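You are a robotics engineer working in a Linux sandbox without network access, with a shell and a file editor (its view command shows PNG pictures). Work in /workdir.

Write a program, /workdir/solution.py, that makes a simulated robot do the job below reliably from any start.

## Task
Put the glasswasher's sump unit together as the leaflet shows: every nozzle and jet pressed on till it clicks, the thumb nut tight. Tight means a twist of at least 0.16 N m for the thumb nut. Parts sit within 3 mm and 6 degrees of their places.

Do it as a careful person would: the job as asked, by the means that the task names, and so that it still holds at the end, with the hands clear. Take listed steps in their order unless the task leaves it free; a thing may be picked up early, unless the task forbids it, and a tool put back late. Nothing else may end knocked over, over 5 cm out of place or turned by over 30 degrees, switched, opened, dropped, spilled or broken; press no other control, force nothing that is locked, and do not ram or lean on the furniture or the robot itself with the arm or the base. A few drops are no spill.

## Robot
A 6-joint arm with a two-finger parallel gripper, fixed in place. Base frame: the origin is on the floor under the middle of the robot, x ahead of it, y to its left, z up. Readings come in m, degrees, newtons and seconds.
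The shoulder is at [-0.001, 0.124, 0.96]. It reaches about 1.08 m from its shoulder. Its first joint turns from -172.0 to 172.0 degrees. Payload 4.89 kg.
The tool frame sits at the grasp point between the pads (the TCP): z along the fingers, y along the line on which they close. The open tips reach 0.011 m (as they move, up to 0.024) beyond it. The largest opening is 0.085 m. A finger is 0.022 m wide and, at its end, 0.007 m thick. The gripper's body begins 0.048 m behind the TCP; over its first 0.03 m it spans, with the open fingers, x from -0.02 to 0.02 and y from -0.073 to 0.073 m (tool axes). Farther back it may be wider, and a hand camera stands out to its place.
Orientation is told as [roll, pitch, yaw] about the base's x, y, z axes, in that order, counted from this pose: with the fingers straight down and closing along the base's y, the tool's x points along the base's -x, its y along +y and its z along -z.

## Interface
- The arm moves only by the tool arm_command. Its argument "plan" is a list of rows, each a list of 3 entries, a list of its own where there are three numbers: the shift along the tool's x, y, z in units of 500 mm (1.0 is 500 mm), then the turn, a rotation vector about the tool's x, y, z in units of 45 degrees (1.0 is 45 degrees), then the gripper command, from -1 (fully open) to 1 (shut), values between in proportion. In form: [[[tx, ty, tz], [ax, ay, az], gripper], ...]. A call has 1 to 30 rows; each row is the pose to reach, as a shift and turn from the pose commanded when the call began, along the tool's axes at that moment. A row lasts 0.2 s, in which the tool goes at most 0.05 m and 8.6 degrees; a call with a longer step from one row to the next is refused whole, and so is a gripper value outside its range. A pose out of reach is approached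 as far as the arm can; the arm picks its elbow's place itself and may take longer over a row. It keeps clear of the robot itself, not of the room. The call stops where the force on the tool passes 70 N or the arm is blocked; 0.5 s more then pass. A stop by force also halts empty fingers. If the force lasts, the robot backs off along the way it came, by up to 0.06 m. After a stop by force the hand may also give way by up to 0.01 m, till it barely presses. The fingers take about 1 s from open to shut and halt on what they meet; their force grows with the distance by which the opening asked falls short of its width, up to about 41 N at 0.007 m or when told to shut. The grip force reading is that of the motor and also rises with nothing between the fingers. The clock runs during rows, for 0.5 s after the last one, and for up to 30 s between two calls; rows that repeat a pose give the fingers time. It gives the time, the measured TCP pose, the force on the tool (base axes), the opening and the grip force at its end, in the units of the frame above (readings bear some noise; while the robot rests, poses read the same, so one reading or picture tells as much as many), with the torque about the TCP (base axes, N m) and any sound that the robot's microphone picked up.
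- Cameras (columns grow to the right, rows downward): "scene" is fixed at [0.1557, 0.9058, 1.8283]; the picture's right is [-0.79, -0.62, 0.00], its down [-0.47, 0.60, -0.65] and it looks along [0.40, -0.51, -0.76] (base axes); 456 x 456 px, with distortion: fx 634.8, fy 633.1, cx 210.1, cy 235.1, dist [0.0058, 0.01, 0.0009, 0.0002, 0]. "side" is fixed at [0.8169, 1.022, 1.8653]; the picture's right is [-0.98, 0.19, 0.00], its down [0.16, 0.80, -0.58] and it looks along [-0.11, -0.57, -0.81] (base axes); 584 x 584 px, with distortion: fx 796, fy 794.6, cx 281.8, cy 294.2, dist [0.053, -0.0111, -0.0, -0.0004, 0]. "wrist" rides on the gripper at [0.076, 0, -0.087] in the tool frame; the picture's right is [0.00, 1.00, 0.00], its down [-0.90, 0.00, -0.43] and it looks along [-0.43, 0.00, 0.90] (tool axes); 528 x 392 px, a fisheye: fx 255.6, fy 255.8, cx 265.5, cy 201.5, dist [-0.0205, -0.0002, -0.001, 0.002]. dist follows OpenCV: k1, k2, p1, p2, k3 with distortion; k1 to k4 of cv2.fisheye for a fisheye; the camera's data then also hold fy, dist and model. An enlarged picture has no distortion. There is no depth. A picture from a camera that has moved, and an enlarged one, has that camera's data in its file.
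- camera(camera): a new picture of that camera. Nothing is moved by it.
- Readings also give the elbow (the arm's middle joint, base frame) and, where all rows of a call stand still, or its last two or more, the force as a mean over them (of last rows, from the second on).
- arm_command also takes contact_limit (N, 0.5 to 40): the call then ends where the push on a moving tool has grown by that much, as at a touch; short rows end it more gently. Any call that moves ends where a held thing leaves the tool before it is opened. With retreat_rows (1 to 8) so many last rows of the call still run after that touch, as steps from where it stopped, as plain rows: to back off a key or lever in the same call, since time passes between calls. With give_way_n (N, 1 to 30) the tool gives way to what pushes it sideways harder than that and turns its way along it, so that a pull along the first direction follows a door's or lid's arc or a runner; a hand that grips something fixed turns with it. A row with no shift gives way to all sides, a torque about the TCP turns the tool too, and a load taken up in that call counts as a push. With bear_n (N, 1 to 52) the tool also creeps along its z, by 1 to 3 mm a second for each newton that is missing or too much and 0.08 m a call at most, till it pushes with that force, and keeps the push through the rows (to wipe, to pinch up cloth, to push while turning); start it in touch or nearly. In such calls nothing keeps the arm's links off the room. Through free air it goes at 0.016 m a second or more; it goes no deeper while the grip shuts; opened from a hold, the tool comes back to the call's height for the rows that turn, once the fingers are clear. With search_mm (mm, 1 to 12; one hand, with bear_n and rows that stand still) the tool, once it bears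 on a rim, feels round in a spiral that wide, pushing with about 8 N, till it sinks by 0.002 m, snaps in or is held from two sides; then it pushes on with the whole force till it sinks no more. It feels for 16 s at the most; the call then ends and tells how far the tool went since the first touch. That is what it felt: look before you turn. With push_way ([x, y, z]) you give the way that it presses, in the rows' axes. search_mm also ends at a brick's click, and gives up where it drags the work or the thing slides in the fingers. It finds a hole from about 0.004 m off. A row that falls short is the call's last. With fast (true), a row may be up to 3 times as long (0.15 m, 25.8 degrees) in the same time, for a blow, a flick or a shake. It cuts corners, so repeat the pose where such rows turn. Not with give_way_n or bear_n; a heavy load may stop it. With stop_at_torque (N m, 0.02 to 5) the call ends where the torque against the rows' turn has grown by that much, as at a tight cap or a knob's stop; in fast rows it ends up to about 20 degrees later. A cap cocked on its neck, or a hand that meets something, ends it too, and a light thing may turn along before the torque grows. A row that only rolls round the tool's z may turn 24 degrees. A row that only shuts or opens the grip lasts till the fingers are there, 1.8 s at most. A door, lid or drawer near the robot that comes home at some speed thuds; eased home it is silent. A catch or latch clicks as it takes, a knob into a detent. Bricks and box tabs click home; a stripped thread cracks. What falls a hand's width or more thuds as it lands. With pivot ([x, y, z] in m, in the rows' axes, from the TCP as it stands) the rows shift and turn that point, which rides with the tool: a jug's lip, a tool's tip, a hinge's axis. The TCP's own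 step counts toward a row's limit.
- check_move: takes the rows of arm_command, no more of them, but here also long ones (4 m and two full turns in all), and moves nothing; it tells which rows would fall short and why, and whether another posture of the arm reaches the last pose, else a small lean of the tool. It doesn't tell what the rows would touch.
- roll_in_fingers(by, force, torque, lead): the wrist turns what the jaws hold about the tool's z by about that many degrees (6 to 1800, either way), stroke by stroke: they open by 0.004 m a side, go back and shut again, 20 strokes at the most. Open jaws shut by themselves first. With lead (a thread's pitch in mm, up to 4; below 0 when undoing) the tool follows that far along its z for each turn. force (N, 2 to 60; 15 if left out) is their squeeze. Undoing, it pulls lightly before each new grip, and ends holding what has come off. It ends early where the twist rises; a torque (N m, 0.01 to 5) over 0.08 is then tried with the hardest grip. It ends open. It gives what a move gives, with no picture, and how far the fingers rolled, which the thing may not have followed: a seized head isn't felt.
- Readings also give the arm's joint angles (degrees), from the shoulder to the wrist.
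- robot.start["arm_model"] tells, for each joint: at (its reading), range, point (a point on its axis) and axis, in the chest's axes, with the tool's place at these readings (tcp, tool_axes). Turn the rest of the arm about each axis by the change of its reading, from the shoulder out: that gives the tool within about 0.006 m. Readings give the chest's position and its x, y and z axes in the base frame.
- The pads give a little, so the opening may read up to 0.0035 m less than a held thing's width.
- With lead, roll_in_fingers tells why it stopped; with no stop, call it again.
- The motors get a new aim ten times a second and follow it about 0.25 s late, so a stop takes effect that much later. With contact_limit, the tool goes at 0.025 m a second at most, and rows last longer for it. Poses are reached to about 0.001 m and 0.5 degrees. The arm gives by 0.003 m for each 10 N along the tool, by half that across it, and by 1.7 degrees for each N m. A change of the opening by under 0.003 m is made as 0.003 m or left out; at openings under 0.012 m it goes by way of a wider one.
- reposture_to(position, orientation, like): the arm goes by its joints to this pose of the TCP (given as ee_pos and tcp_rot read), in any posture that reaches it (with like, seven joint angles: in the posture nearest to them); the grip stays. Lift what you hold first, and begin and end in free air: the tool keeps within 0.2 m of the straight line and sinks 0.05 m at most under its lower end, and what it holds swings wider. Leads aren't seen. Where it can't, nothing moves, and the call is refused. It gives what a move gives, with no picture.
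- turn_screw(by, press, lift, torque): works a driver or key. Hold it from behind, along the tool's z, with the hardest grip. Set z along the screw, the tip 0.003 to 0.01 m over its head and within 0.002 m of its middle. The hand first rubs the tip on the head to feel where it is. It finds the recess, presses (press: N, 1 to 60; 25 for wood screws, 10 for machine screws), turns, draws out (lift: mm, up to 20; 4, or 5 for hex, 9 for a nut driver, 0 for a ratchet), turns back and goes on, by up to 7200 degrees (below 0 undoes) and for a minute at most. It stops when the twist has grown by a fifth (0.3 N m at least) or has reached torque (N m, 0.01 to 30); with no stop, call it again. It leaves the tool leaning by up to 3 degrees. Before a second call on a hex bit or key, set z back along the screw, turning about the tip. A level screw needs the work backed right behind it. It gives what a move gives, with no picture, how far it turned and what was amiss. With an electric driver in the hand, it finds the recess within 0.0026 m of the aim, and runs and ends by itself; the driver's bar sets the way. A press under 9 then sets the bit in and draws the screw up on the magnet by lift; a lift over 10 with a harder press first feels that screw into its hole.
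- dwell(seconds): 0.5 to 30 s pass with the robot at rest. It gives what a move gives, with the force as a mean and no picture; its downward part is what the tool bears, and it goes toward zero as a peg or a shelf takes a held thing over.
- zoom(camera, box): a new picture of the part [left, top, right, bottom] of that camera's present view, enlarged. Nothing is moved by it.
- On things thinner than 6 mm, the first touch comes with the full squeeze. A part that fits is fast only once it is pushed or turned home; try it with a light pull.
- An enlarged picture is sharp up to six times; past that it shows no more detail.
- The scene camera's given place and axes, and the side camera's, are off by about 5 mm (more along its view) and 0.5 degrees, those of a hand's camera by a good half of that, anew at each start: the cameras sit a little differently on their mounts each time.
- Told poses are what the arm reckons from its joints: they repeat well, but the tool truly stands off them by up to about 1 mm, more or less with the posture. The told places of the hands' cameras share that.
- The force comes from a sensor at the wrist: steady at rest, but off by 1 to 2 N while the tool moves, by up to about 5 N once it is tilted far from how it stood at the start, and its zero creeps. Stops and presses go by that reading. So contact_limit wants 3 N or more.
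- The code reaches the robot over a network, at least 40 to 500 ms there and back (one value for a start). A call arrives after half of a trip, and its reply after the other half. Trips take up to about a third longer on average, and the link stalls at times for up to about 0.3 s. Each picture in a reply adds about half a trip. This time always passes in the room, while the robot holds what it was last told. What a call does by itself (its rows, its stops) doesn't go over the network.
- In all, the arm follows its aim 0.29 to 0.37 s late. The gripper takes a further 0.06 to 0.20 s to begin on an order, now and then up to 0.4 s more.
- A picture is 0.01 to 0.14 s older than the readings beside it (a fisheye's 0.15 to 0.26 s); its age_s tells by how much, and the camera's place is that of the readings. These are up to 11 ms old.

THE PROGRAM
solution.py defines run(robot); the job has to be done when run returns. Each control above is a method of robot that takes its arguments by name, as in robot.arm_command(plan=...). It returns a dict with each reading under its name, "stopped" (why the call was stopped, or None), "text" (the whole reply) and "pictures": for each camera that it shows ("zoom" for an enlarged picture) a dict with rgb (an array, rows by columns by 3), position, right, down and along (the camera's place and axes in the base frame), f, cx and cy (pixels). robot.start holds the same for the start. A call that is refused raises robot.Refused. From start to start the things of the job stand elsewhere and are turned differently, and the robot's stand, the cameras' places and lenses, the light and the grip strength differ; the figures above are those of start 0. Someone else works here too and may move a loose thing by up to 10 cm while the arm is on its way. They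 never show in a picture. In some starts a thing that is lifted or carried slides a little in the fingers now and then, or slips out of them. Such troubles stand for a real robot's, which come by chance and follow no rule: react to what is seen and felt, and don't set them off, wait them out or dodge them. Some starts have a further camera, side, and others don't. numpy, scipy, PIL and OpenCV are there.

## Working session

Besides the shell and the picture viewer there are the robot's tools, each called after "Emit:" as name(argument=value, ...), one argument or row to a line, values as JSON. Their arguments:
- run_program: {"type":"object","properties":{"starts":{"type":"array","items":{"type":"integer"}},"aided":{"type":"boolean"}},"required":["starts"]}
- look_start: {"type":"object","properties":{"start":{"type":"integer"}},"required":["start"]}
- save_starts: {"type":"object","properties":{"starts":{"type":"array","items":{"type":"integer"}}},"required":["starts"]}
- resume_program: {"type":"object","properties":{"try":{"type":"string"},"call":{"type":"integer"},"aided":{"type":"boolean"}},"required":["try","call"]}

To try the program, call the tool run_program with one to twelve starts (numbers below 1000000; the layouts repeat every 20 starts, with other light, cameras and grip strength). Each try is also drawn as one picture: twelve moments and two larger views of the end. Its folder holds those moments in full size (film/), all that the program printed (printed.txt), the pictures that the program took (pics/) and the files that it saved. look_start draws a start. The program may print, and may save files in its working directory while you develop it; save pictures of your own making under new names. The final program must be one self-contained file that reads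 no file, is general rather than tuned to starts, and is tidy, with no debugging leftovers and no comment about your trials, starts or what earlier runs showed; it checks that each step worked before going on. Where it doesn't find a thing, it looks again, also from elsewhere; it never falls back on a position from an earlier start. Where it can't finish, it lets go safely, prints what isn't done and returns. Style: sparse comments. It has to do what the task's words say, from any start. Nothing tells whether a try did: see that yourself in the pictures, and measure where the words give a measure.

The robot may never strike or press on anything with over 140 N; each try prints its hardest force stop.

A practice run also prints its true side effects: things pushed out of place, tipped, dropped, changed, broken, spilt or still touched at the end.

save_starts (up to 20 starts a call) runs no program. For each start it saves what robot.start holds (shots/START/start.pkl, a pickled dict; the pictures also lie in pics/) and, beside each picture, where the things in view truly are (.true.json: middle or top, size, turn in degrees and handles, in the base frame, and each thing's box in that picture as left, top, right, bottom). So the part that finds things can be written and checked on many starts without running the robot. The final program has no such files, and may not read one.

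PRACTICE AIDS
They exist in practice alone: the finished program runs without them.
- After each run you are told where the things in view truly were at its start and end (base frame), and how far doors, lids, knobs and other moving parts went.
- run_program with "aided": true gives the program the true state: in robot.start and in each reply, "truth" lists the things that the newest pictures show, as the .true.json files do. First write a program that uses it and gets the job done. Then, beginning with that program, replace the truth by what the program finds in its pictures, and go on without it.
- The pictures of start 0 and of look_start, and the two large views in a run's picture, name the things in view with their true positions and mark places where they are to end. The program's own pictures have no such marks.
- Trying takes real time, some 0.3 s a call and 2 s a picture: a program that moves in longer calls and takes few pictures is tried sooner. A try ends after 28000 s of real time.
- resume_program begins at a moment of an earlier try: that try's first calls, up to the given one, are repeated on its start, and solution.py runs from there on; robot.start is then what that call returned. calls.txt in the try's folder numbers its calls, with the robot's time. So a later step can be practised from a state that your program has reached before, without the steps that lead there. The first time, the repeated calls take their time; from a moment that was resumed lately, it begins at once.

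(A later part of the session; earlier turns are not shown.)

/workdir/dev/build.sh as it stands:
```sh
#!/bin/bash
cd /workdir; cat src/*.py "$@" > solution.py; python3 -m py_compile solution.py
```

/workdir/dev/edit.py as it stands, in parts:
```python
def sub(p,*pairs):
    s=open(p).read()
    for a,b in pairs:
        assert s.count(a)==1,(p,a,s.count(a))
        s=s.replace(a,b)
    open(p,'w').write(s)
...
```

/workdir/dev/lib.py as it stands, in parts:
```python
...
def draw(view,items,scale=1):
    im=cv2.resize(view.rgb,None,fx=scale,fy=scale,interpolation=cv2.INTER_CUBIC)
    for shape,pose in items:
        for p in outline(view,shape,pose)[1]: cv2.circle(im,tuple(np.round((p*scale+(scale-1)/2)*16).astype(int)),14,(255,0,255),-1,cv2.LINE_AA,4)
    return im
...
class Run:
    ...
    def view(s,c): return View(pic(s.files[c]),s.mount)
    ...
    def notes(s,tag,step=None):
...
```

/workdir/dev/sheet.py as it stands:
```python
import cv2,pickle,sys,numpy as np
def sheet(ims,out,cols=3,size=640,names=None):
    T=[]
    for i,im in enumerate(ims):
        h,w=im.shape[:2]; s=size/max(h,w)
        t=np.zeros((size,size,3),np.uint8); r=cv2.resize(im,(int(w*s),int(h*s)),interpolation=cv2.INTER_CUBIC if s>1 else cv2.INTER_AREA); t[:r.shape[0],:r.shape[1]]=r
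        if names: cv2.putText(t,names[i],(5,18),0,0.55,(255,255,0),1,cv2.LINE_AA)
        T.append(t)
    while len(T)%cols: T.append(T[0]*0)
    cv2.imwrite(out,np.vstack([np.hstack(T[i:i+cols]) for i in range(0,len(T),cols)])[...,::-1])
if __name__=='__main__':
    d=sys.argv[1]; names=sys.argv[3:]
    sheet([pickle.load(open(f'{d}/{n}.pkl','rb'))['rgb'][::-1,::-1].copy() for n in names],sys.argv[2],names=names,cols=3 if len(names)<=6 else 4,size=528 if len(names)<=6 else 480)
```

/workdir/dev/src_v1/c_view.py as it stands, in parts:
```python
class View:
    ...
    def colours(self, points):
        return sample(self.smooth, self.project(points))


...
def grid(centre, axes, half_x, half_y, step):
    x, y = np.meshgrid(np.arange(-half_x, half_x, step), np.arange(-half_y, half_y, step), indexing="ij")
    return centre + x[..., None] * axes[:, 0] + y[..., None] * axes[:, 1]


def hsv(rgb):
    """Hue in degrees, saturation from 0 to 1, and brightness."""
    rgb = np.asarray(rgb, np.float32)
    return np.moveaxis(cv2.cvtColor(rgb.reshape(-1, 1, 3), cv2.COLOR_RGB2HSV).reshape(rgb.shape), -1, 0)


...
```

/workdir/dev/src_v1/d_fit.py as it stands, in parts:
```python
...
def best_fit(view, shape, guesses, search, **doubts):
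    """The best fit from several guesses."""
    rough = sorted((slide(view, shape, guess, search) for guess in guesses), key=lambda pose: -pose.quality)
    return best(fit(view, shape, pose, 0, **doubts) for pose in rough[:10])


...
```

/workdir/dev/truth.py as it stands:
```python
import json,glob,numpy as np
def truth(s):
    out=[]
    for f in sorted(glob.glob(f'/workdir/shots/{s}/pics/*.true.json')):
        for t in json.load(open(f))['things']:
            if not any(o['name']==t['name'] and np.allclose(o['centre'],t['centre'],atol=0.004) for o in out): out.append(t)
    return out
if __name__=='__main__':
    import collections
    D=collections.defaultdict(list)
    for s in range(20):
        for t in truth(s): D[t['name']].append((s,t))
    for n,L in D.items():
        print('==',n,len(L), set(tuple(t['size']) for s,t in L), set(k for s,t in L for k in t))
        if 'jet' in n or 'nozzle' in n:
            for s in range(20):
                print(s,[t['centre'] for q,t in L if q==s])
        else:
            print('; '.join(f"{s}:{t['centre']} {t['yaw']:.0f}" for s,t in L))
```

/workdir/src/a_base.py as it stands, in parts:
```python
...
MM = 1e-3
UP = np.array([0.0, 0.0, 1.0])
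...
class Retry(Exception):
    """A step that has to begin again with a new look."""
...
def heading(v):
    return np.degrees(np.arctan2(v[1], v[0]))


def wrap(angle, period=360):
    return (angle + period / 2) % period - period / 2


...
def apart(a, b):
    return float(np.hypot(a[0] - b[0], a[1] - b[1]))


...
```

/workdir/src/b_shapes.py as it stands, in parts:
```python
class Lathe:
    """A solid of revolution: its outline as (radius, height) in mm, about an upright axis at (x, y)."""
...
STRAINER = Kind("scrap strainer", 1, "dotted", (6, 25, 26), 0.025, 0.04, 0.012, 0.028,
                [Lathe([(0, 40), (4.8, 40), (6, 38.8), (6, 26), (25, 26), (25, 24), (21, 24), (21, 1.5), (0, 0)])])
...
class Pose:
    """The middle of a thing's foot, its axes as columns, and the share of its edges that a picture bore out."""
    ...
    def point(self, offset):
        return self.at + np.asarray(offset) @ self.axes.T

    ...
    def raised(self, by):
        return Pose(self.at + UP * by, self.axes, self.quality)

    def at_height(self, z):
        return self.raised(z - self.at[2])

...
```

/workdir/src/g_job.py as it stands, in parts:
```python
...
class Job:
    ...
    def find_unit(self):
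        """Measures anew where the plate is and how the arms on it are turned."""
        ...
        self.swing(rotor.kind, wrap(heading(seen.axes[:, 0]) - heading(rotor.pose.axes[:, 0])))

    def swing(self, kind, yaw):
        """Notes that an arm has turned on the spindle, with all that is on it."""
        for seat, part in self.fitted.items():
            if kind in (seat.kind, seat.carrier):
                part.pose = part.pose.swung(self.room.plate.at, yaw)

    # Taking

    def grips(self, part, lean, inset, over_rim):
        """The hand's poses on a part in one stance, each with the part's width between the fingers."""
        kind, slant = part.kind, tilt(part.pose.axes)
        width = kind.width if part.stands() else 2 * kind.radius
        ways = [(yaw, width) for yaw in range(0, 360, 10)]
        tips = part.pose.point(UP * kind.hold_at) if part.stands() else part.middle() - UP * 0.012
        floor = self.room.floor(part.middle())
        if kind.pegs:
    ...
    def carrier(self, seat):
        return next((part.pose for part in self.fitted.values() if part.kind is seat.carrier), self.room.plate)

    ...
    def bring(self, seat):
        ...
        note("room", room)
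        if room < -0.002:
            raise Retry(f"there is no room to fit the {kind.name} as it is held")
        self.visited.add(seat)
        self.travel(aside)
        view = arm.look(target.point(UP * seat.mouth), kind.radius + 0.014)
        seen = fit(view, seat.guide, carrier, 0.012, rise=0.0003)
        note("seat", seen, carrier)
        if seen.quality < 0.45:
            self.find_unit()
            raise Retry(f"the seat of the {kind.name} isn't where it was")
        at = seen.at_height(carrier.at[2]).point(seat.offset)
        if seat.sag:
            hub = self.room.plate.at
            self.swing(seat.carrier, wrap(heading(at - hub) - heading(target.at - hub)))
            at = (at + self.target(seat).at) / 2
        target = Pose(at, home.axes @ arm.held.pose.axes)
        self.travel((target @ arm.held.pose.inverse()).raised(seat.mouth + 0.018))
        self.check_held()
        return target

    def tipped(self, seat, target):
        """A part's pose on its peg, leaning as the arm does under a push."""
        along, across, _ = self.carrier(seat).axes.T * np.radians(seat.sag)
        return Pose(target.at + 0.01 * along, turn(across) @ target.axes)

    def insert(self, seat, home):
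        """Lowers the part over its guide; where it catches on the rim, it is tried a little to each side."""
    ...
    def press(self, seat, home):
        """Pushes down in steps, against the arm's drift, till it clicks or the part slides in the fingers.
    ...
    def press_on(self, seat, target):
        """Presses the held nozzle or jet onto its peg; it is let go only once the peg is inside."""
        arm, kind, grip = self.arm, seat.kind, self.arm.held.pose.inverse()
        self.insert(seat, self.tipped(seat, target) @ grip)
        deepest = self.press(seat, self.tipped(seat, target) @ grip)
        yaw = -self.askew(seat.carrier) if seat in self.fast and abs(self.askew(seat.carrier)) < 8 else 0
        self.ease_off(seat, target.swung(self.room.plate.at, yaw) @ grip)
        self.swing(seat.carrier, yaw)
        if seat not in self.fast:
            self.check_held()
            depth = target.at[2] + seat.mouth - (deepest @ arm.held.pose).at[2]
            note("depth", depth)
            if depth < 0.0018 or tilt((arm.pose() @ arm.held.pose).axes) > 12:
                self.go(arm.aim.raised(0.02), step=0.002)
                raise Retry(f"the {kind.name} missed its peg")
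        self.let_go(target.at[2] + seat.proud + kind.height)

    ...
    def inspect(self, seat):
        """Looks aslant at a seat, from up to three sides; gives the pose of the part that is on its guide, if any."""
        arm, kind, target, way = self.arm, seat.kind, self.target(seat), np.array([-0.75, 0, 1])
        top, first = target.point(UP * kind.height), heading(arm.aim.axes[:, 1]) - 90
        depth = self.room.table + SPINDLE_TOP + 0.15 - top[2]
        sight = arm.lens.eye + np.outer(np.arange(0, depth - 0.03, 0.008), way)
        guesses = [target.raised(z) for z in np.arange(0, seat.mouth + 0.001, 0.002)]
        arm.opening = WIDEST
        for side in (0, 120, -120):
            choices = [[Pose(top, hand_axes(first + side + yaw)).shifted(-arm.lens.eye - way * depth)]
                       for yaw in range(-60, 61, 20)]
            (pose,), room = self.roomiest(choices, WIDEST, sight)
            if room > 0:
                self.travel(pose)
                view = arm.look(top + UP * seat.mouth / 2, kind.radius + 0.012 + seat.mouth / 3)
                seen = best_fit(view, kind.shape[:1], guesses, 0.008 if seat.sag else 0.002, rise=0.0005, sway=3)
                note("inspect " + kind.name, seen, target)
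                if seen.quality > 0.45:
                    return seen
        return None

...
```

Emit:
resume_program(
  try="025_start42",
  call=223,
)

```text
start 42: the program ran to its end; ended at 528 s after 119 calls; force stops 0; side effects: arms wash0 is still touched; picture: runs/026_start42/film.png
truly, at the start (base frame, m): sump plate middle [0.567, 0.034, 0.799], turned -90.0 degrees; fine filter middle [0.675, -0.194, 0.744], turned -90.0 degrees; scrap strainer middle [0.382, -0.293, 0.74], turned -103.0 degrees; overflow pipe middle [0.651, -0.43, 0.745], turned 73.0 degrees; bearing ring middle [0.65, 0.243, 0.736], turned -91.0 degrees; wash arm middle [0.567, 0.379, 0.739], turned 179.0 degrees; spacer bush middle [0.391, 0.006, 0.728], turned -146.0 degrees; rinse arm middle [0.566, 0.311, 0.737], turned 179.0 degrees; bearing ring middle [0.575, 0.244, 0.736], turned -91.0 degrees; wash nozzle middle [0.44, -0.183, 0.734], turned 124.0 degrees; wash nozzle middle [0.581, -0.421, 0.728], turned -37.0 degrees; wash nozzle middle [0.421, 0.064, 0.728], turned -93.0 degrees; wash nozzle middle [0.389, -0.059, 0.728], turned -23.0 degrees; rinse jet middle [0.439, -0.224, 0.734], turned -51.0 degrees; rinse jet middle [0.391, -0.128, 0.728], turned 103.0 degrees; rinse jet middle [0.489, -0.436, 0.728], turned -84.0 degrees
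truly, at the end (base frame, m): sump plate middle [0.567, 0.034, 0.799], turned -90.0 degrees; fine filter middle [0.517, 0.119, 0.76], turned -80.0 degrees; scrap strainer middle [0.517, 0.119, 0.774], turned -43.0 degrees; overflow pipe middle [0.517, -0.051, 0.767], turned 113.0 degrees; bearing ring middle [0.65, 0.243, 0.736], turned -91.0 degrees; wash arm middle [0.567, 0.034, 0.813], turned 125.0 degrees; spacer bush middle [0.391, 0.006, 0.728], turned -146.0 degrees; rinse arm middle [0.566, 0.311, 0.737], turned 179.0 degrees; bearing ring middle [0.567, 0.034, 0.797], turned -111.0 degrees; wash nozzle middle [0.575, -0.081, 0.876], turned 76.0 degrees; wash nozzle middle [0.581, -0.421, 0.728], turned -37.0 degrees; wash nozzle middle [0.601, -0.015, 0.826], turned -137.0 degrees; wash nozzle middle [0.533, 0.083, 0.826], turned 161.0 degrees; rinse jet middle [0.439, -0.224, 0.734], turned -51.0 degrees; rinse jet middle [0.391, -0.128, 0.728], turned 103.0 degrees; rinse jet middle [0.489, -0.436, 0.728], turned -84.0 degrees
4.5 115.8 peg r 114.5 yaw -89.8 (116.4 0.0 825.5) F1.0 (116.3 -0.1 821.5) F1.0 (116.1 0.1 819.7) F4.9 (116.2 1.1 818.9) F8.2
4.5 115 peg r 114.2 yaw -88.0 (115.3 0.5 825.1) F1.3 (115.7 0.2 821.9) F1.9 (115.4 0.0 819.5) F3.3 (115.6 0.5 818.1) F5.7
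4.5 114.2 peg r 114.9 yaw -88.4 (114.4 0.1 825.0) F1.1 (114.3 -0.5 821.6) F1.1 (114.5 -0.4 819.3) F3.4 (114.8 -0.2 818.0) F5.9
4.5 116.6 peg r 115.5 yaw -88.7 (117.0 0.4 825.1) F0.9 (116.8 0.6 821.2) F1.1 (116.5 -0.1 819.1) F4.9 (116.3 -0.1 818.0) F5.5
4.5 117.4 peg r 115.8 yaw -88.9 (117.2 0.2 825.3) F1.0 (117.6 -0.7 821.7) F0.4 (117.3 -0.7 819.1) F3.6 (117.2 -0.4 817.9) F5.7
0 115 peg r 116.0 yaw -89.1 (115.3 -0.3 825.4) F0.8 (115.3 -0.3 821.0) F0.9 (115.8 -0.3 819.3) F2.8 (115.7 0.2 817.8) F5.6
0 115.8 peg r 114.6 yaw -89.1 (116.5 0.3 825.1) F0.6 (116.2 -0.1 821.6) F0.8 (116.3 -0.0 818.3) F1.0 (116.4 0.3 816.3) F0.7
0 116.6 peg r 127.1 yaw -87.8 (117.1 0.1 825.1) F0.3 (117.2 -0.1 821.2) F0.4 (117.3 -0.1 818.0) F1.0 (117.0 0.2 815.9) F0.8
2.2 115.4 peg r 125.6 yaw -85.9 (115.6 0.5 824.7) F0.8 (115.6 0.5 821.9) F1.1 (115.4 0.7 817.6) F0.7 (116.0 -0.2 815.9) F0.6
```

```bash
cd /workdir && python3 - <<'EOF'
import sys; sys.path.insert(0,'dev')
from lib import *
fs=[f for f in sorted(glob.glob('runs/026_start42/pics/*.png')) if 'zoom' in f][-36:]
print(len(fs))
sheet([cv2.imread(f)[::-1,::-1,::-1].copy() for f in fs[:32]],'dev/a.png',8,200,[str(i) for i in range(32)])
EOF
```

```text
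36
```

View /workdir/dev/a.png

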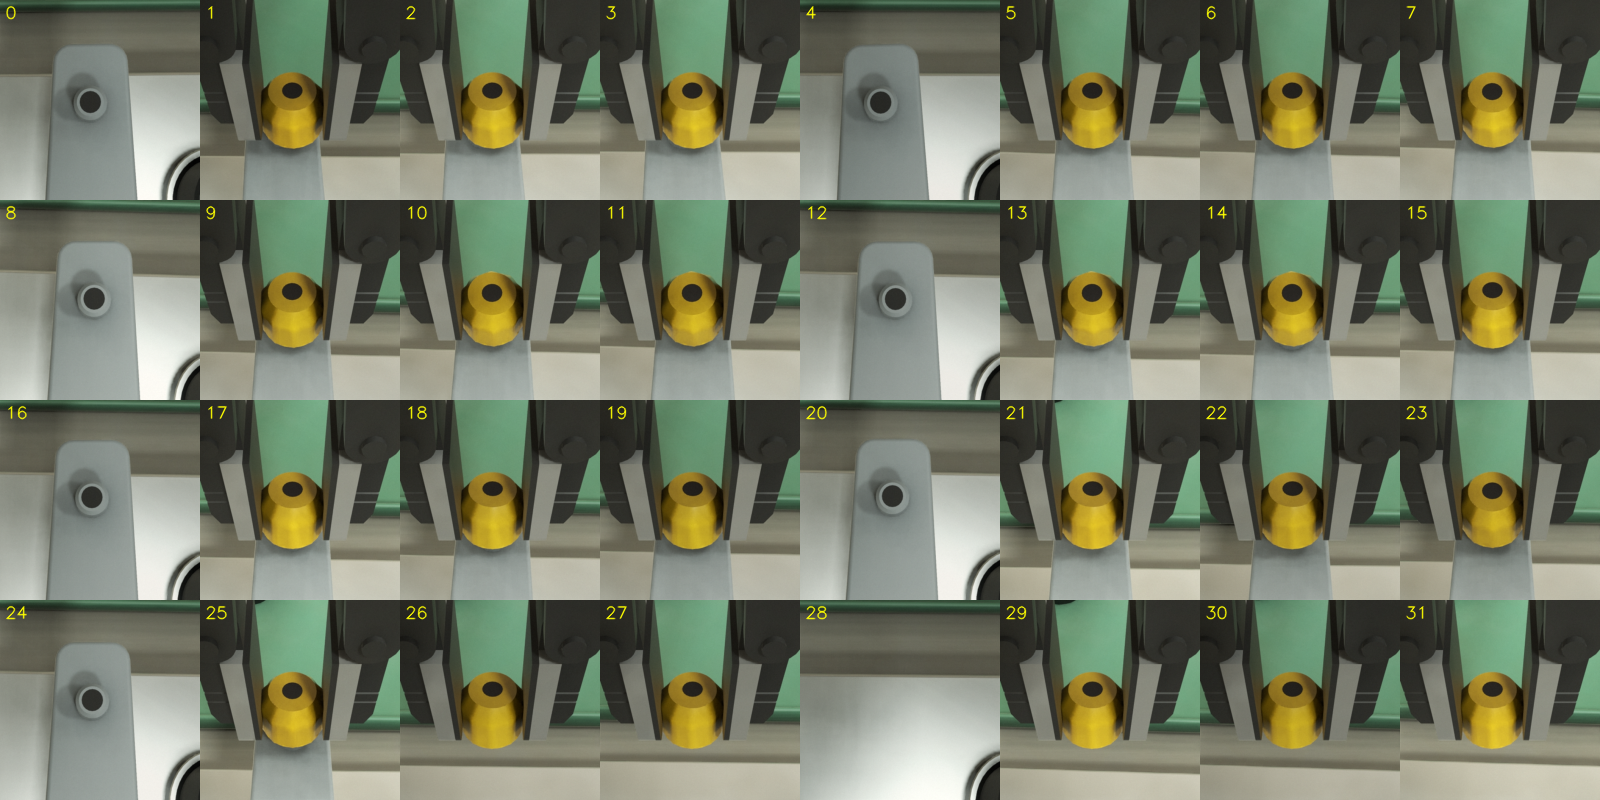

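```bash
cd /workdir && cat dev/x_empty.py dev/edit.py; grep -h "^# seat" runs/02[15]_start*/log.txt | sed 's/.*q=\([0-9.]*\).*/\1/' | sort -n | head -20 | tr '\n' ' '; echo; grep -h "^# inspect" runs/025_start*/log.txt | awk '{k=$3" "$4; sub("q=","",$5); a[k]=a[k]" "$5} END{for(k in a) print k":"a[k]}'
```

```text
_Job2 = Job
class Job(_Job2):
    _seen = set()
    def step(self, seat):
        if seat not in self._seen:
            self._seen.add(seat)
            if not seat.sag or seat.offset[0] > 0.1:
                note("EMPTY"); self.inspect(seat); note("END")
        return super().step(seat)
def sub(p,*pairs):
    s=open(p).read()
    for a,b in pairs:
        assert s.count(a)==1,(p,a,s.count(a))
        s=s.replace(a,b)
    open(p,'w').write(s)
def between(p,a,b,new):
    s=open(p).read(); i=s.index(a); j=s.index(b,i) if b else len(s)
    open(p,'w').write(s[:i]+new+s[j:])
0.48 0.56 0.60 0.63 0.69 0.70 0.71 0.71 0.72 0.72 0.72 0.73 0.73 0.74 0.74 0.75 0.75 0.76 0.76 0.76 
rinse jet: 0.75 0.76 0.72 0.30 0.33 0.27 0.76 0.63 0.65 0.66 0.33 0.29 0.27 0.72 0.71 0.76 0.76 0.31 0.26 0.25 0.68 0.79 0.72 0.68 0.32 0.27 0.29 0.71
rinse arm: 0.19 0.18 0.18 0.64 0.16 0.24 0.15 0.62 0.18 0.20 0.14 0.67 0.19 0.20 0.15 0.62
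wash nozzle: 0.68 0.72 0.66 0.24 0.20 0.31 0.76 0.65 0.76 0.69 0.19 0.19 0.33 0.77 0.64 0.78 0.57 0.66 0.22 0.18 0.33 0.76 0.69 0.72 0.65 0.21 0.21 0.26 0.72
spacer bush: 0.21 0.35 0.21 0.58 0.16 0.29 0.19 0.55 0.17 0.34 0.20 0.59 0.16 0.21 0.20 0.59
fine filter: 0.22 0.22 0.17 0.84 0.19 0.21 0.21 0.85 0.21 0.19 0.20 0.85 0.20 0.19 0.20 0.88
scrap strainer: 0.45 0.27 0.52 0.68 0.26 0.25 0.29 0.69 0.39 0.30 0.37 0.73 0.37 0.32 0.39 0.72
bearing ring: 0.23 0.24 0.25 0.55 0.21 0.23 0.23 0.70 0.22 0.21 0.22 0.57 0.21 0.31 0.19 0.69 0.21 0.23 0.21 0.52 0.20 0.21 0.21 0.69 0.24 0.26 0.22 0.58 0.20 0.23 0.22 0.74
thumb nut: 0.21 0.22 0.17 0.59 0.22 0.17 0.18 0.61 0.18 0.18 0.19 0.60 0.22 0.19 0.18 0.52
wash arm: 0.27 0.24 0.25 0.58 0.23 0.23 0.23 0.57 0.25 0.23 0.20 0.57 0.23 0.25 0.21 0.58
overflow pipe: 0.18 0.19 0.21 0.19 0.20 0.23 0.79 0.18 0.17 0.16 0.73 0.16 0.17 0.21 0.76 0.22 0.19 0.23 0.78
```

```bash
cd /workdir && python3 - <<'EOF'
import sys; sys.path.insert(0,'dev')
from lib import *
prof=STRAINER.shape[0].profile/MM
knob=[Lathe(prof,lowest=27)]
ims=[]
for d in ('40','42','46','49'):
    r=Run('025_start'+d)
    for c,cur,v,l in r.notes('inspect scrap'):
        target=Pose((v[0]-v[1])*MM,np.eye(3)); view=r.view(c)
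        g=[target.raised(z) for z in np.arange(0,0.025,0.002)]
        s=best_fit(view,knob,g,0.002,rise=0.0005,sway=3)
        print(d,c,l.split()[4],'knob %.2f'%s.quality,((s.at-target.at)/MM).round(1))
        ims.append(draw(view,[(knob,s)])[::-1,::-1].copy())
sheet(ims,'dev/a.png',8,200,[str(i) for i in range(16)])
EOF
```

```text
40 105 q=0.45 knob 0.46 [-0.8  0.1  6. ]
40 107 q=0.27 knob 0.24 [ 0.7 -1.7 12. ]
40 109 q=0.52 knob 0.55 [ 0.4 -1.4  4. ]
40 127 q=0.68 knob 0.89 [-0.5 -0.1  2. ]
42 80 q=0.26 knob 0.23 [-1.9 -2.  12. ]
42 82 q=0.25 knob 0.23 [ 1.8 -1.3 20. ]
42 84 q=0.29 knob 0.21 [-1.   2.2  8. ]
42 106 q=0.69 knob 0.94 [-1.4  0.4  2. ]
46 83 q=0.39 knob 0.34 [-2.2 -2.1  8. ]
46 85 q=0.30 knob 0.27 [ 2.6 -0.9 16. ]
46 87 q=0.37 knob 0.29 [-2.4  1.1 12. ]
46 105 q=0.73 knob 0.95 [-2.3  0.   2. ]
49 84 q=0.37 knob 0.30 [-1.8 -0.1  8. ]
49 86 q=0.32 knob 0.29 [ 0.1 -2.6 12. ]
49 88 q=0.39 knob 0.38 [-0.2 -2.9  2. ]
49 106 q=0.72 knob 0.96 [ 1.9 -0.8  0. ]
```

View /workdir/dev/a.png

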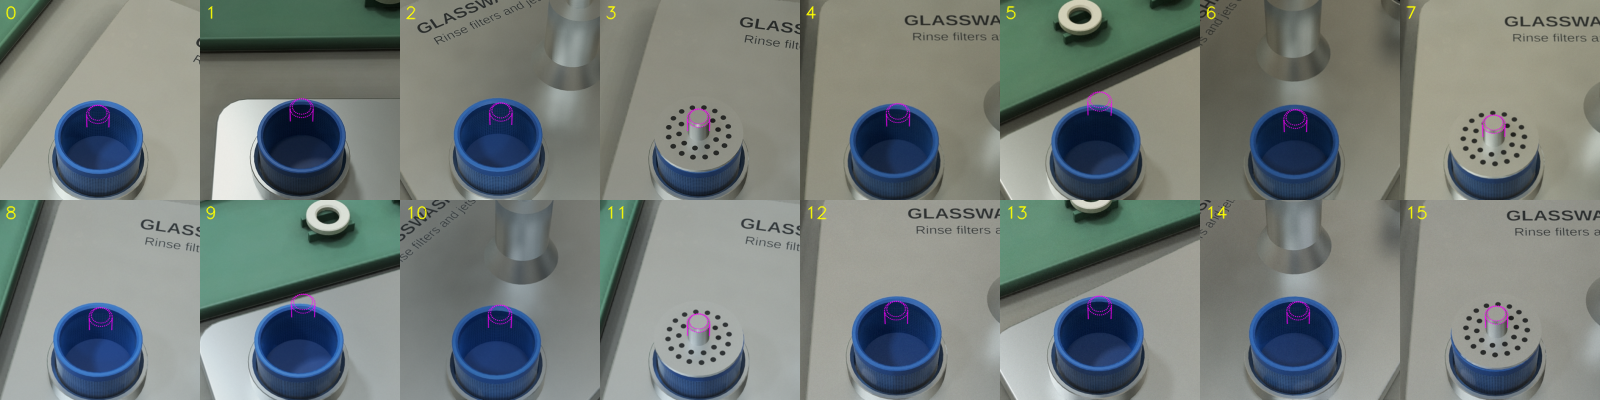

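```bash
cd /workdir && python3 - <<'EOF'
import sys; sys.path.insert(0,'dev')
from edit import *
sub('src/g_job.py',
('''        if seen.quality < 0.45:
            self.find_unit()
            raise Retry(f"the seat of the {kind.name} isn't where it was")
        at = seen.at_height(carrier.at[2]).point(seat.offset)
        if seat.sag:
            hub = self.room.plate.at
            self.swing(seat.carrier, wrap(heading(at - hub) - heading(target.at - hub)))
            at = (at + self.target(seat).at) / 2
''','''        at = seen.at_height(carrier.at[2]).point(seat.offset)
        if seat.sag and seen.quality > 0.52:
            self.swing_to(seat, at)
        if seen.quality <= 0.52 or apart(at, self.target(seat).at) > 0.003 and not self.fumbles:
            self.find_unit()
            raise Retry(f"the seat of the {kind.name} isn't where it was")
'''),
('''            hub = self.room.plate.at
            self.swing(seat.carrier, wrap(heading(seen.at - hub) - heading(target.at - hub)))
''','''            self.swing_to(seat, seen.at)
'''),
('''    # Taking
''','''    def swing_to(self, seat, at):
        """Notes that an arm has turned so that the peg of this seat is there."""
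        hub = self.room.plate.at
        self.swing(seat.carrier, wrap(heading(at - hub) - heading(self.target(seat).at - hub)))

    # Taking
'''),
('''        self.insert(seat, self.tipped(seat, target) @ grip)
        deepest = self.press(seat, self.tipped(seat, target) @ grip)
''','''        tipped = self.tipped(seat, target)
        self.insert(seat, Pose(target.at, tipped.axes) @ grip)
        deepest = self.press(seat, tipped @ grip)
'''),
('''                if seen.quality > 0.45:
                    return seen
''','''                saturation = np.median(hsv(view.colours(grid(top - UP * 0.014, np.eye(3), 0.015, 0.015, MM)))[1])
                if seen.quality > 0.43 and (kind is not STRAINER or saturation < 0.4):
                    return seen
'''))
from lib import *
for d in ('40','42','46','49'):
    r=Run('025_start'+d)
    print([round(float(np.median(hsv(r.view(c).colours(grid((v[0]-v[1])*MM+UP*0.026,np.eye(3),.015,.015,MM)))[1])),2) for c,cur,v,l in r.notes('inspect scrap')])
EOF
grep -B3 -E "^# seat q=0\.(5|6[0-5])" runs/02[15]_start*/log.txt | grep seat | cut -c1-170; grep -h "^# seat" runs/02[15]_start*/log.txt | awk '{print $7,$8}' | tr -d 'd=[,' | awk '{r=sqrt($1*$1+$2*$2); if(r>2) printf "%s,%s ",$1,$2}'; dev/build.sh dev/x_debug.py; cat dev/sum.py
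```

```text
[0.8, 0.87, 0.8, 0.07]
[0.81, 0.86, 0.83, 0.11]
[0.83, 0.86, 0.85, 0.04]
[0.82, 0.86, 0.83, 0.05]
runs/021_start49/log.txt:# seat q=0.56 at=[664.2, 44.4, 720.3] d=[0.4, 0.0, 0.2] r=[0.0, 0.0, -0.0]
runs/021_start49/log.txt:# seat q=0.63 at=[613.5, 129.2, 742.3] d=[0.1, 0.1, 0.2] r=[-0.0, -0.0, 0.0]
runs/025_start49/log.txt:# seat q=0.60 at=[614.0, 128.8, 742.3] d=[0.8, -0.3, 0.2] r=[-0.0, -0.0, 0.0]
2.6,-0.1 5.2,0.4 -11.2,0.4 -8.7,1.2 -8.6,1.8 7.5,-0.8 6.9,-1.8 -4.9,0.4 -2.9,0.6 -12.0,2.4 5.5,-0.6 -3.0,-0.5 3.1,-0.8 import sys,re,glob
for d in sorted(sum((glob.glob(f'/workdir/runs/{a}*') for a in sys.argv[1:]),[])):
    L=open(d+'/log.txt').read().splitlines(); out=[]; c=0; cur=''; empty=False; lo={}; e=[]
    for l in L:
        if l[0]!='#':
            c=l.split()[0]
            if 'thud' in l or 'pop' in l or 'crack' in l: out.append(f"{c}:{re.search(r'heard: \S+',l)[0]}")
            continue
        t=l.split()[1]; q=re.search(r'q=(\S+)',l); q=q and float(q[1])
        if t=='----': cur=l.split()[-1]
        elif t in('EMPTY','END'): empty=t=='EMPTY'
        elif empty:
            if q and q>0.3: e.append(f"{l.split()[3]}{q}")
        elif t in('RETRY','askew','depth','nut'): out.append(f"{c}:{l[2:].replace('RETRY the ','!')}")
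        elif t=='set': out.append(f"{c}:set({cur}{l[10:]})")
        elif t=='clicked' and l.split()[2]=='0': out.append(f'{c}:noclick')
        elif t=='left' and float(l.split()[2])>11.5: out.append(f'{c}:left{l.split()[2]}')
        elif t in('seen','held','seat','inspect','final'):
            v=[eval(x) for x in re.findall(r'\[[^]]*\]',l)]
            if q<0.53 or t=='held' and (max(map(abs,v[1]))>1.6 or max(map(abs,v[2]))>3) or t in('inspect','final') and max(map(abs,v[1]))>(2 if t=='final' or cur not in('jet','nozzle') else 4): out.append(f"{c}:{t}({cur} {q} {v[1]}"+(f" {v[2]})" if t=='held' else ')'))
    print('==',d.split('/')[-1],'; '.join(out).replace(', ',' '),'| EMPTY:'*bool(e),*e)
```

```bash
cd /workdir && python3 - <<'EOF'
import sys; sys.path.insert(0,'dev')
from edit import *
sub('src/g_job.py',
('''        if seat.sag and seen.quality > 0.52:
            self.swing_to(seat, at)
        if seen.quality <= 0.52 or apart''','''        found = seen.quality > (0.58 if seat.sag else 0.45)
        if found and seat.sag:
            self.swing_to(seat, at)
        if not found or apart'''))
EOF
dev/build.sh dev/x_debug.py
```

```text
(no output)
```

Emit:
run_program(
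  starts=[47,50,51,52,53,54],
)

```text
start 47: the program ran to its end; ended at 1034 s after 519 calls; force stops 0; side effects: none; picture: runs/027_start47/film.png
truly, at the start (base frame, m): sump plate middle [0.617, 0.134, 0.799], turned -90.0 degrees; fine filter middle [0.725, -0.094, 0.744], turned -90.0 degrees; scrap strainer middle [0.634, -0.328, 0.74], turned 22.0 degrees; overflow pipe middle [0.762, 0.102, 0.745], turned -17.0 degrees; bearing ring middle [0.698, 0.359, 0.736], turned -87.0 degrees; wash arm middle [0.606, 0.488, 0.739], turned -177.0 degrees; spacer bush middle [0.746, 0.379, 0.734], turned -67.0 degrees; rinse arm middle [0.61, 0.42, 0.737], turned -177.0 degrees; bearing ring middle [0.623, 0.355, 0.736], turned -87.0 degrees; wash nozzle middle [0.819, -0.21, 0.728], turned 138.0 degrees; wash nozzle middle [0.458, 0.012, 0.728], turned -173.0 degrees; wash nozzle middle [0.441, -0.148, 0.728], turned 139.0 degrees; wash nozzle middle [0.475, -0.316, 0.728], turned 172.0 degrees; rinse jet middle [0.523, -0.37, 0.728], turned -63.0 degrees; rinse jet middle [0.508, -0.196, 0.734], turned 136.0 degrees; rinse jet middle [0.479, 0.052, 0.728], turned 178.0 degrees
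truly, at the end (base frame, m): sump plate middle [0.617, 0.134, 0.799], turned -90.0 degrees; fine filter middle [0.568, 0.219, 0.76], turned -40.0 degrees; scrap strainer middle [0.567, 0.218, 0.774], turned 70.0 degrees; overflow pipe middle [0.566, 0.049, 0.767], turned -45.0 degrees; bearing ring middle [0.617, 0.134, 0.862], turned -109.0 degrees; wash arm middle [0.616, 0.134, 0.813], turned 90.0 degrees; spacer bush middle [0.616, 0.134, 0.832], turned -78.0 degrees; rinse arm middle [0.617, 0.134, 0.851], turned -179.0 degrees; bearing ring middle [0.617, 0.134, 0.797], turned -109.0 degrees; wash nozzle middle [0.616, 0.019, 0.826], turned 76.0 degrees; wash nozzle middle [0.616, 0.074, 0.826], turned 58.0 degrees; wash nozzle middle [0.616, 0.194, 0.826], turned -131.0 degrees; wash nozzle middle [0.616, 0.249, 0.826], turned -70.0 degrees; rinse jet middle [0.725, 0.135, 0.862], turned -3.0 degrees; rinse jet middle [0.672, 0.134, 0.862], turned 137.0 degrees; rinse jet middle [0.562, 0.133, 0.862], turned 166.0 degrees
Trying again: the scrap strainer isn't where it was
Trying again: the wash nozzle missed its peg
Trying again: the rinse jet has slid in the fingers

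start 50: the program ran to its end; ended at 971 s after 449 calls; force stops 0; side effects: none; picture: runs/027_start50/film.png
truly, at the start (base frame, m): sump plate middle [0.667, 0.084, 0.799], turned -90.0 degrees; fine filter middle [0.775, -0.144, 0.744], turned -90.0 degrees; scrap strainer middle [0.775, -0.218, 0.746], turned -90.0 degrees; overflow pipe middle [0.683, -0.376, 0.745], turned -101.0 degrees; bearing ring middle [0.757, 0.307, 0.736], turned -93.0 degrees; wash arm middle [0.679, 0.446, 0.739], turned 177.0 degrees; spacer bush middle [0.504, 0.106, 0.728], turned 157.0 degrees; rinse arm middle [0.676, 0.378, 0.737], turned 177.0 degrees; bearing ring middle [0.682, 0.311, 0.736], turned -93.0 degrees; wash nozzle middle [0.49, -0.182, 0.728], turned -117.0 degrees; wash nozzle middle [0.48, -0.243, 0.728], turned 130.0 degrees; wash nozzle middle [0.629, -0.359, 0.728], turned -16.0 degrees; wash nozzle middle [0.908, -0.297, 0.728], turned 38.0 degrees; rinse jet middle [0.849, 0.119, 0.728], turned -96.0 degrees; rinse jet middle [0.493, 0.047, 0.728], turned -114.0 degrees; rinse jet middle [0.591, -0.378, 0.728], turned -57.0 degrees
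truly, at the end (base frame, m): sump plate middle [0.667, 0.084, 0.799], turned -90.0 degrees; fine filter middle [0.618, 0.169, 0.76], turned -60.0 degrees; scrap strainer middle [0.618, 0.169, 0.774], turned -70.0 degrees; overflow pipe middle [0.617, -0.002, 0.767], turned -61.0 degrees; bearing ring middle [0.667, 0.084, 0.862], turned -116.0 degrees; wash arm middle [0.666, 0.084, 0.813], turned 90.0 degrees; spacer bush middle [0.666, 0.084, 0.832], turned 159.0 degrees; rinse arm middle [0.667, 0.085, 0.851], turned -180.0 degrees; bearing ring middle [0.666, 0.084, 0.797], turned -116.0 degrees; wash nozzle middle [0.667, 0.024, 0.826], turned 163.0 degrees; wash nozzle middle [0.666, 0.144, 0.826], turned -140.0 degrees; wash nozzle middle [0.667, -0.031, 0.826], turned -53.0 degrees; wash nozzle middle [0.666, 0.199, 0.826], turned 169.0 degrees; rinse jet middle [0.722, 0.085, 0.862], turned -86.0 degrees; rinse jet middle [0.612, 0.084, 0.862], turned -14.0 degrees; rinse jet middle [0.775, 0.085, 0.862], turned -2.0 degrees

start 51: the program ran to its end; ended at 1025 s after 503 calls; force stops 0; side effects: none; picture: runs/027_start51/film.png
truly, at the start (base frame, m): sump plate middle [0.617, 0.134, 0.799], turned -90.0 degrees; fine filter middle [0.725, -0.094, 0.744], turned -90.0 degrees; scrap strainer middle [0.785, 0.105, 0.74], turned 66.0 degrees; overflow pipe middle [0.719, -0.232, 0.751], turned -90.0 degrees; bearing ring middle [0.708, 0.343, 0.736], turned -90.0 degrees; wash arm middle [0.622, 0.477, 0.739], turned -180.0 degrees; spacer bush middle [0.754, 0.355, 0.734], turned 18.0 degrees; rinse arm middle [0.623, 0.409, 0.737], turned -180.0 degrees; bearing ring middle [0.633, 0.343, 0.736], turned -90.0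 degrees; wash nozzle middle [0.43, -0.09, 0.728], turned 154.0 degrees; wash nozzle middle [0.588, -0.358, 0.728], turned -99.0 degrees; wash nozzle middle [0.841, -0.23, 0.728], turned -16.0 degrees; wash nozzle middle [0.436, -0.275, 0.728], turned -15.0 degrees; rinse jet middle [0.443, -0.187, 0.728], turned 116.0 degrees; rinse jet middle [0.482, -0.009, 0.728], turned 79.0 degrees; rinse jet middle [0.432, 0.039, 0.728], turned 8.0 degrees
truly, at the end (base frame, m): sump plate middle [0.617, 0.134, 0.799], turned -90.0 degrees; fine filter middle [0.568, 0.219, 0.76], turned -40.0 degrees; scrap strainer middle [0.568, 0.219, 0.774], turned 76.0 degrees; overflow pipe middle [0.568, 0.049, 0.767], turned -70.0 degrees; bearing ring middle [0.617, 0.134, 0.862], turned -101.0 degrees; wash arm middle [0.616, 0.134, 0.813], turned 91.0 degrees; spacer bush middle [0.616, 0.134, 0.832], turned 7.0 degrees; rinse arm middle [0.617, 0.134, 0.851], turned 180.0 degrees; bearing ring middle [0.616, 0.134, 0.797], turned -104.0 degrees; wash nozzle middle [0.617, 0.074, 0.826], turned 65.0 degrees; wash nozzle middle [0.615, 0.249, 0.826], turned 47.0 degrees; wash nozzle middle [0.616, 0.194, 0.826], turned 113.0 degrees; wash nozzle middle [0.618, 0.019, 0.826], turned 66.0 degrees; rinse jet middle [0.509, 0.135, 0.862], turned 116.0 degrees; rinse jet middle [0.562, 0.135, 0.862], turned 98.0 degrees; rinse jet middle [0.672, 0.134, 0.862], turned -3.0 degrees
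Trying again: the overflow pipe isn't where it was
Trying again: the rinse jet has slid in the fingers
Trying again: the rinse jet doesn't lie as it seemed
Trying again: the rinse jet doesn't lie as it seemed
Trying again: the rinse jet has slid in the fingers

start 52: the program ran to its end; ended at 936 s after 442 calls; force stops 0; side effects: none; picture: runs/027_start52/film.png
truly, at the start (base frame, m): sump plate middle [0.567, 0.234, 0.799], turned -90.0 degrees; fine filter middle [0.675, 0.006, 0.744], turned -90.0 degrees; scrap strainer middle [0.675, -0.068, 0.746], turned -90.0 degrees; overflow pipe middle [0.669, -0.132, 0.751], turned -90.0 degrees; bearing ring middle [0.672, 0.455, 0.736], turned -91.0 degrees; wash arm middle [0.59, 0.59, 0.739], turned 179.0 degrees; spacer bush middle [0.723, 0.265, 0.728], turned -166.0 degrees; rinse arm middle [0.589, 0.522, 0.737], turned 179.0 degrees; bearing ring middle [0.597, 0.456, 0.736], turned -91.0 degrees; wash nozzle middle [0.784, -0.102, 0.728], turned 163.0 degrees; wash nozzle middle [0.655, -0.23, 0.728], turned -92.0 degrees; wash nozzle middle [0.419, 0.25, 0.728], turned 26.0 degrees; wash nozzle middle [0.618, -0.215, 0.728], turned 76.0 degrees; rinse jet middle [0.394, 0.009, 0.728], turned 5.0 degrees; rinse jet middle [0.384, 0.049, 0.728], turned 115.0 degrees; rinse jet middle [0.415, 0.184, 0.728], turned 25.0 degrees
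truly, at the end (base frame, m): sump plate middle [0.567, 0.234, 0.799], turned -90.0 degrees; fine filter middle [0.518, 0.319, 0.76], turned -60.0 degrees; scrap strainer middle [0.517, 0.319, 0.774], turned -50.0 degrees; overflow pipe middle [0.517, 0.149, 0.767], turned -60.0 degrees; bearing ring middle [0.567, 0.234, 0.862], turned -92.0 degrees; wash arm middle [0.566, 0.234, 0.813], turned 89.0 degrees; spacer bush middle [0.566, 0.234, 0.832], turned -166.0 degrees; rinse arm middle [0.566, 0.234, 0.851], turned -180.0 degrees; bearing ring middle [0.567, 0.235, 0.797], turned -95.0 degrees; wash nozzle middle [0.567, 0.294, 0.826], turned 161.0 degrees; wash nozzle middle [0.568, 0.349, 0.826], turned 35.0 degrees; wash nozzle middle [0.566, 0.174, 0.826], turned -75.0 degrees; wash nozzle middle [0.565, 0.119, 0.826], turned 35.0 degrees; rinse jet middle [0.458, 0.234, 0.862], turned 5.0 degrees; rinse jet middle [0.621, 0.234, 0.862], turned 164.0 degrees; rinse jet middle [0.511, 0.234, 0.862], turned 39.0 degrees

start 53: the program ran to its end; ended at 951 s after 429 calls; force stops 0; side effects: none; picture: runs/027_start53/film.png
truly, at the start (base frame, m): sump plate middle [0.556, -0.051, 0.799], turned -90.0 degrees; fine filter middle [0.675, -0.294, 0.744], turned -90.0 degrees; scrap strainer middle [0.614, -0.539, 0.74], turned -111.0 degrees; overflow pipe middle [0.399, -0.333, 0.745], turned 154.0 degrees; bearing ring middle [0.687, 0.166, 0.736], turned -88.0 degrees; wash arm middle [0.596, 0.296, 0.739], turned -178.0 degrees; spacer bush middle [0.473, 0.128, 0.734], turned -131.0 degrees; rinse arm middle [0.599, 0.228, 0.737], turned -178.0 degrees; bearing ring middle [0.612, 0.162, 0.736], turned -88.0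 degrees; wash nozzle middle [0.745, -0.003, 0.728], turned 157.0 degrees; wash nozzle middle [0.742, -0.088, 0.728], turned -104.0 degrees; wash nozzle middle [0.414, -0.185, 0.728], turned -19.0 degrees; wash nozzle middle [0.79, -0.5, 0.728], turned -42.0 degrees; rinse jet middle [0.835, -0.354, 0.728], turned 163.0 degrees; rinse jet middle [0.383, -0.096, 0.728], turned 79.0 degrees; rinse jet middle [0.458, -0.433, 0.734], turned 17.0 degrees
truly, at the end (base frame, m): sump plate middle [0.556, -0.051, 0.799], turned -90.0 degrees; fine filter middle [0.506, 0.034, 0.76], turned -70.0 degrees; scrap strainer middle [0.507, 0.035, 0.774], turned -71.0 degrees; overflow pipe middle [0.506, -0.136, 0.767], turned -175.0 degrees; bearing ring middle [0.555, -0.051, 0.862], turned -107.0 degrees; wash arm middle [0.555, -0.051, 0.813], turned 90.0 degrees; spacer bush middle [0.555, -0.051, 0.832], turned -150.0 degrees; rinse arm middle [0.555, -0.051, 0.851], turned -180.0 degrees; bearing ring middle [0.555, -0.051, 0.797], turned -106.0 degrees; wash nozzle middle [0.555, 0.009, 0.826], turned -107.0 degrees; wash nozzle middle [0.556, -0.111, 0.826], turned 175.0 degrees; wash nozzle middle [0.556, -0.166, 0.826], turned -109.0 degrees; wash nozzle middle [0.555, 0.064, 0.826], turned -73.0 degrees; rinse jet middle [0.447, -0.051, 0.862], turned -126.0 degrees; rinse jet middle [0.5, -0.051, 0.862], turned 87.0 degrees; rinse jet middle [0.61, -0.051, 0.862], turned 69.0 degrees

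start 54: the program ran to its end; ended at 926 s after 431 calls; force stops 0; side effects: none; picture: runs/027_start54/film.png
truly, at the start (base frame, m): sump plate middle [0.748, 0.194, 0.799], turned -93.0 degrees; fine filter middle [0.875, -0.044, 0.744], turned -90.0 degrees; scrap strainer middle [0.974, -0.258, 0.74], turned 1.0 degrees; overflow pipe middle [0.684, -0.268, 0.745], turned -95.0 degrees; bearing ring middle [0.868, 0.409, 0.736], turned -91.0 degrees; wash arm middle [0.786, 0.545, 0.739], turned 179.0 degrees; spacer bush middle [0.91, 0.292, 0.728], turned -48.0 degrees; rinse arm middle [0.785, 0.477, 0.737], turned 179.0 degrees; bearing ring middle [0.793, 0.41, 0.736], turned -91.0 degrees; wash nozzle middle [0.65, -0.084, 0.734], turned 92.0 degrees; wash nozzle middle [0.593, -0.043, 0.728], turned -65.0 degrees; wash nozzle middle [0.58, -0.088, 0.728], turned 89.0 degrees; wash nozzle middle [0.648, -0.147, 0.734], turned 100.0 degrees; rinse jet middle [0.608, 0.305, 0.728], turned 151.0 degrees; rinse jet middle [0.944, 0.169, 0.728], turned -145.0 degrees; rinse jet middle [0.59, -0.127, 0.728], turned 20.0 degrees
truly, at the end (base frame, m): sump plate middle [0.748, 0.194, 0.799], turned -93.0 degrees; fine filter middle [0.704, 0.282, 0.76], turned -53.0 degrees; scrap strainer middle [0.704, 0.282, 0.774], turned 38.0 degrees; overflow pipe middle [0.694, 0.111, 0.767], turned -58.0 degrees; bearing ring middle [0.748, 0.194, 0.862], turned -105.0 degrees; wash arm middle [0.747, 0.194, 0.813], turned 87.0 degrees; spacer bush middle [0.747, 0.193, 0.832], turned -51.0 degrees; rinse arm middle [0.747, 0.194, 0.851], turned 177.0 degrees; bearing ring middle [0.748, 0.194, 0.797], turned -108.0 degrees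; wash nozzle middle [0.751, 0.254, 0.826], turned 178.0 degrees; wash nozzle middle [0.744, 0.134, 0.826], turned -138.0 degrees; wash nozzle middle [0.74, 0.079, 0.826], turned -176.0 degrees; wash nozzle middle [0.754, 0.309, 0.826], turned -172.0 degrees; rinse jet middle [0.692, 0.197, 0.862], turned 138.0 degrees; rinse jet middle [0.802, 0.19, 0.862], turned -176.0 degrees; rinse jet middle [0.639, 0.2, 0.862], turned 17.0 degrees
Trying again: the fingers didn't get the wash nozzle
```

```bash
cd /workdir; python3 dev/sum.py 027
```

```text
== 027_start47 80:seen(strainer 0.0 [1.3 7.0 0.0]); 80:!scrap strainer isn't where it was; 214:set(nozzle 10 0 27.4); 249:noclick; 251:held(nozzle 0.77 [-0.0 -0.0 -3.0] [0.9 2.4 0.0]); 251:depth -0.7; 252:!wash nozzle missed its peg; 253:set(nozzle 2 1 37.5); 300:left39.3; 302:left38.7; 370:nut proud -0.1; 383:held(jet 0.59 [5.8 0.4 -5.6] [0.3 4.9 0.0]); 383:!rinse jet has slid in the fingers; 384:set(jet 4 1 36.8); 447:set(jet 10 0 32.9); 484:set(jet 24 1 20.8); 519:askew [0.1 -0.3] 
== 027_start50 41:held(pipe 0.51 [0.7 -0.1 -0.2] [-0.3 0.5 0.1]); 178:set(nozzle 10 0 32.7); 219:set(nozzle 10 0 38.5); 331:nut proud -0.1; 334:inspect(nut 0.57 [-1.8 1.0 2.1]); 413:set(jet 18 0 29.9); 449:askew [-0.2 0.1] 
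== 027_start51 33:seen(pipe 0.09 [10.0 -1.7 -0.0]); 33:!overflow pipe isn't where it was; 120:left61.8; 122:left60.8; 159:set(nozzle 10 0 37.7); 219:inspect(nozzle 0.69 [-4.6 -2.7 4.0]); 226:set(nozzle 24 1 31.6); 280:inspect(bush 0.52 [-1.0 0.7 -0.1]); 341:nut proud -0.0; 400:held(jet 0.57 [3.1 -0.2 -2.8] [0.5 2.3 -0.0]); 400:!rinse jet has slid in the fingers; 401:set(jet 2 1 50.0); 412:!rinse jet doesn't lie as it seemed; 415:!rinse jet doesn't lie as it seemed; 446:set(jet 18 0 22.2); 468:held(jet 0.59 [-0.9 -0.1 2.2] [0.8 -0.2 0.0]); 468:!rinse jet has slid in the fingers; 469:set(jet 0 0 51.3); 503:askew [-0.5 0.3] 
== 027_start52 178:set(nozzle 24 1 30.7); 217:set(nozzle 32 1 14.5); 263:left37.9; 329:nut proud 0.3; 338:set(jet 10 0 23.5); 370:inspect(jet 0.6 [-4.2 -0.1 3.9]); 442:askew [0.1 -0.5] 
== 027_start53 199:inspect(nozzle 0.66 [-1.4 4.6 6.0]); 207:set(nozzle 10 0 39.9); 241:inspect(nozzle 0.73 [-1.9 4.1 4.0]); 321:nut proud 0.2; 356:held(jet 0.57 [0.7 0.6 -2.0] [-0.7 -0.0 -0.0]); 395:set(jet 10 0 49.1); 429:askew [-0.0 0.3] 
== 027_start54 41:held(pipe 0.45 [0.2 -0.2 -1.1] [-0.0 0.5 0.0]); 170:inspect(nozzle 0.7 [-4.7 -1.8 4.0]); 176:!fingers didn't get the wash nozzle; 309:nut proud 0.2; 394:set(jet 10 0 25.6); 431:askew [-0.3 -0.2] 
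```

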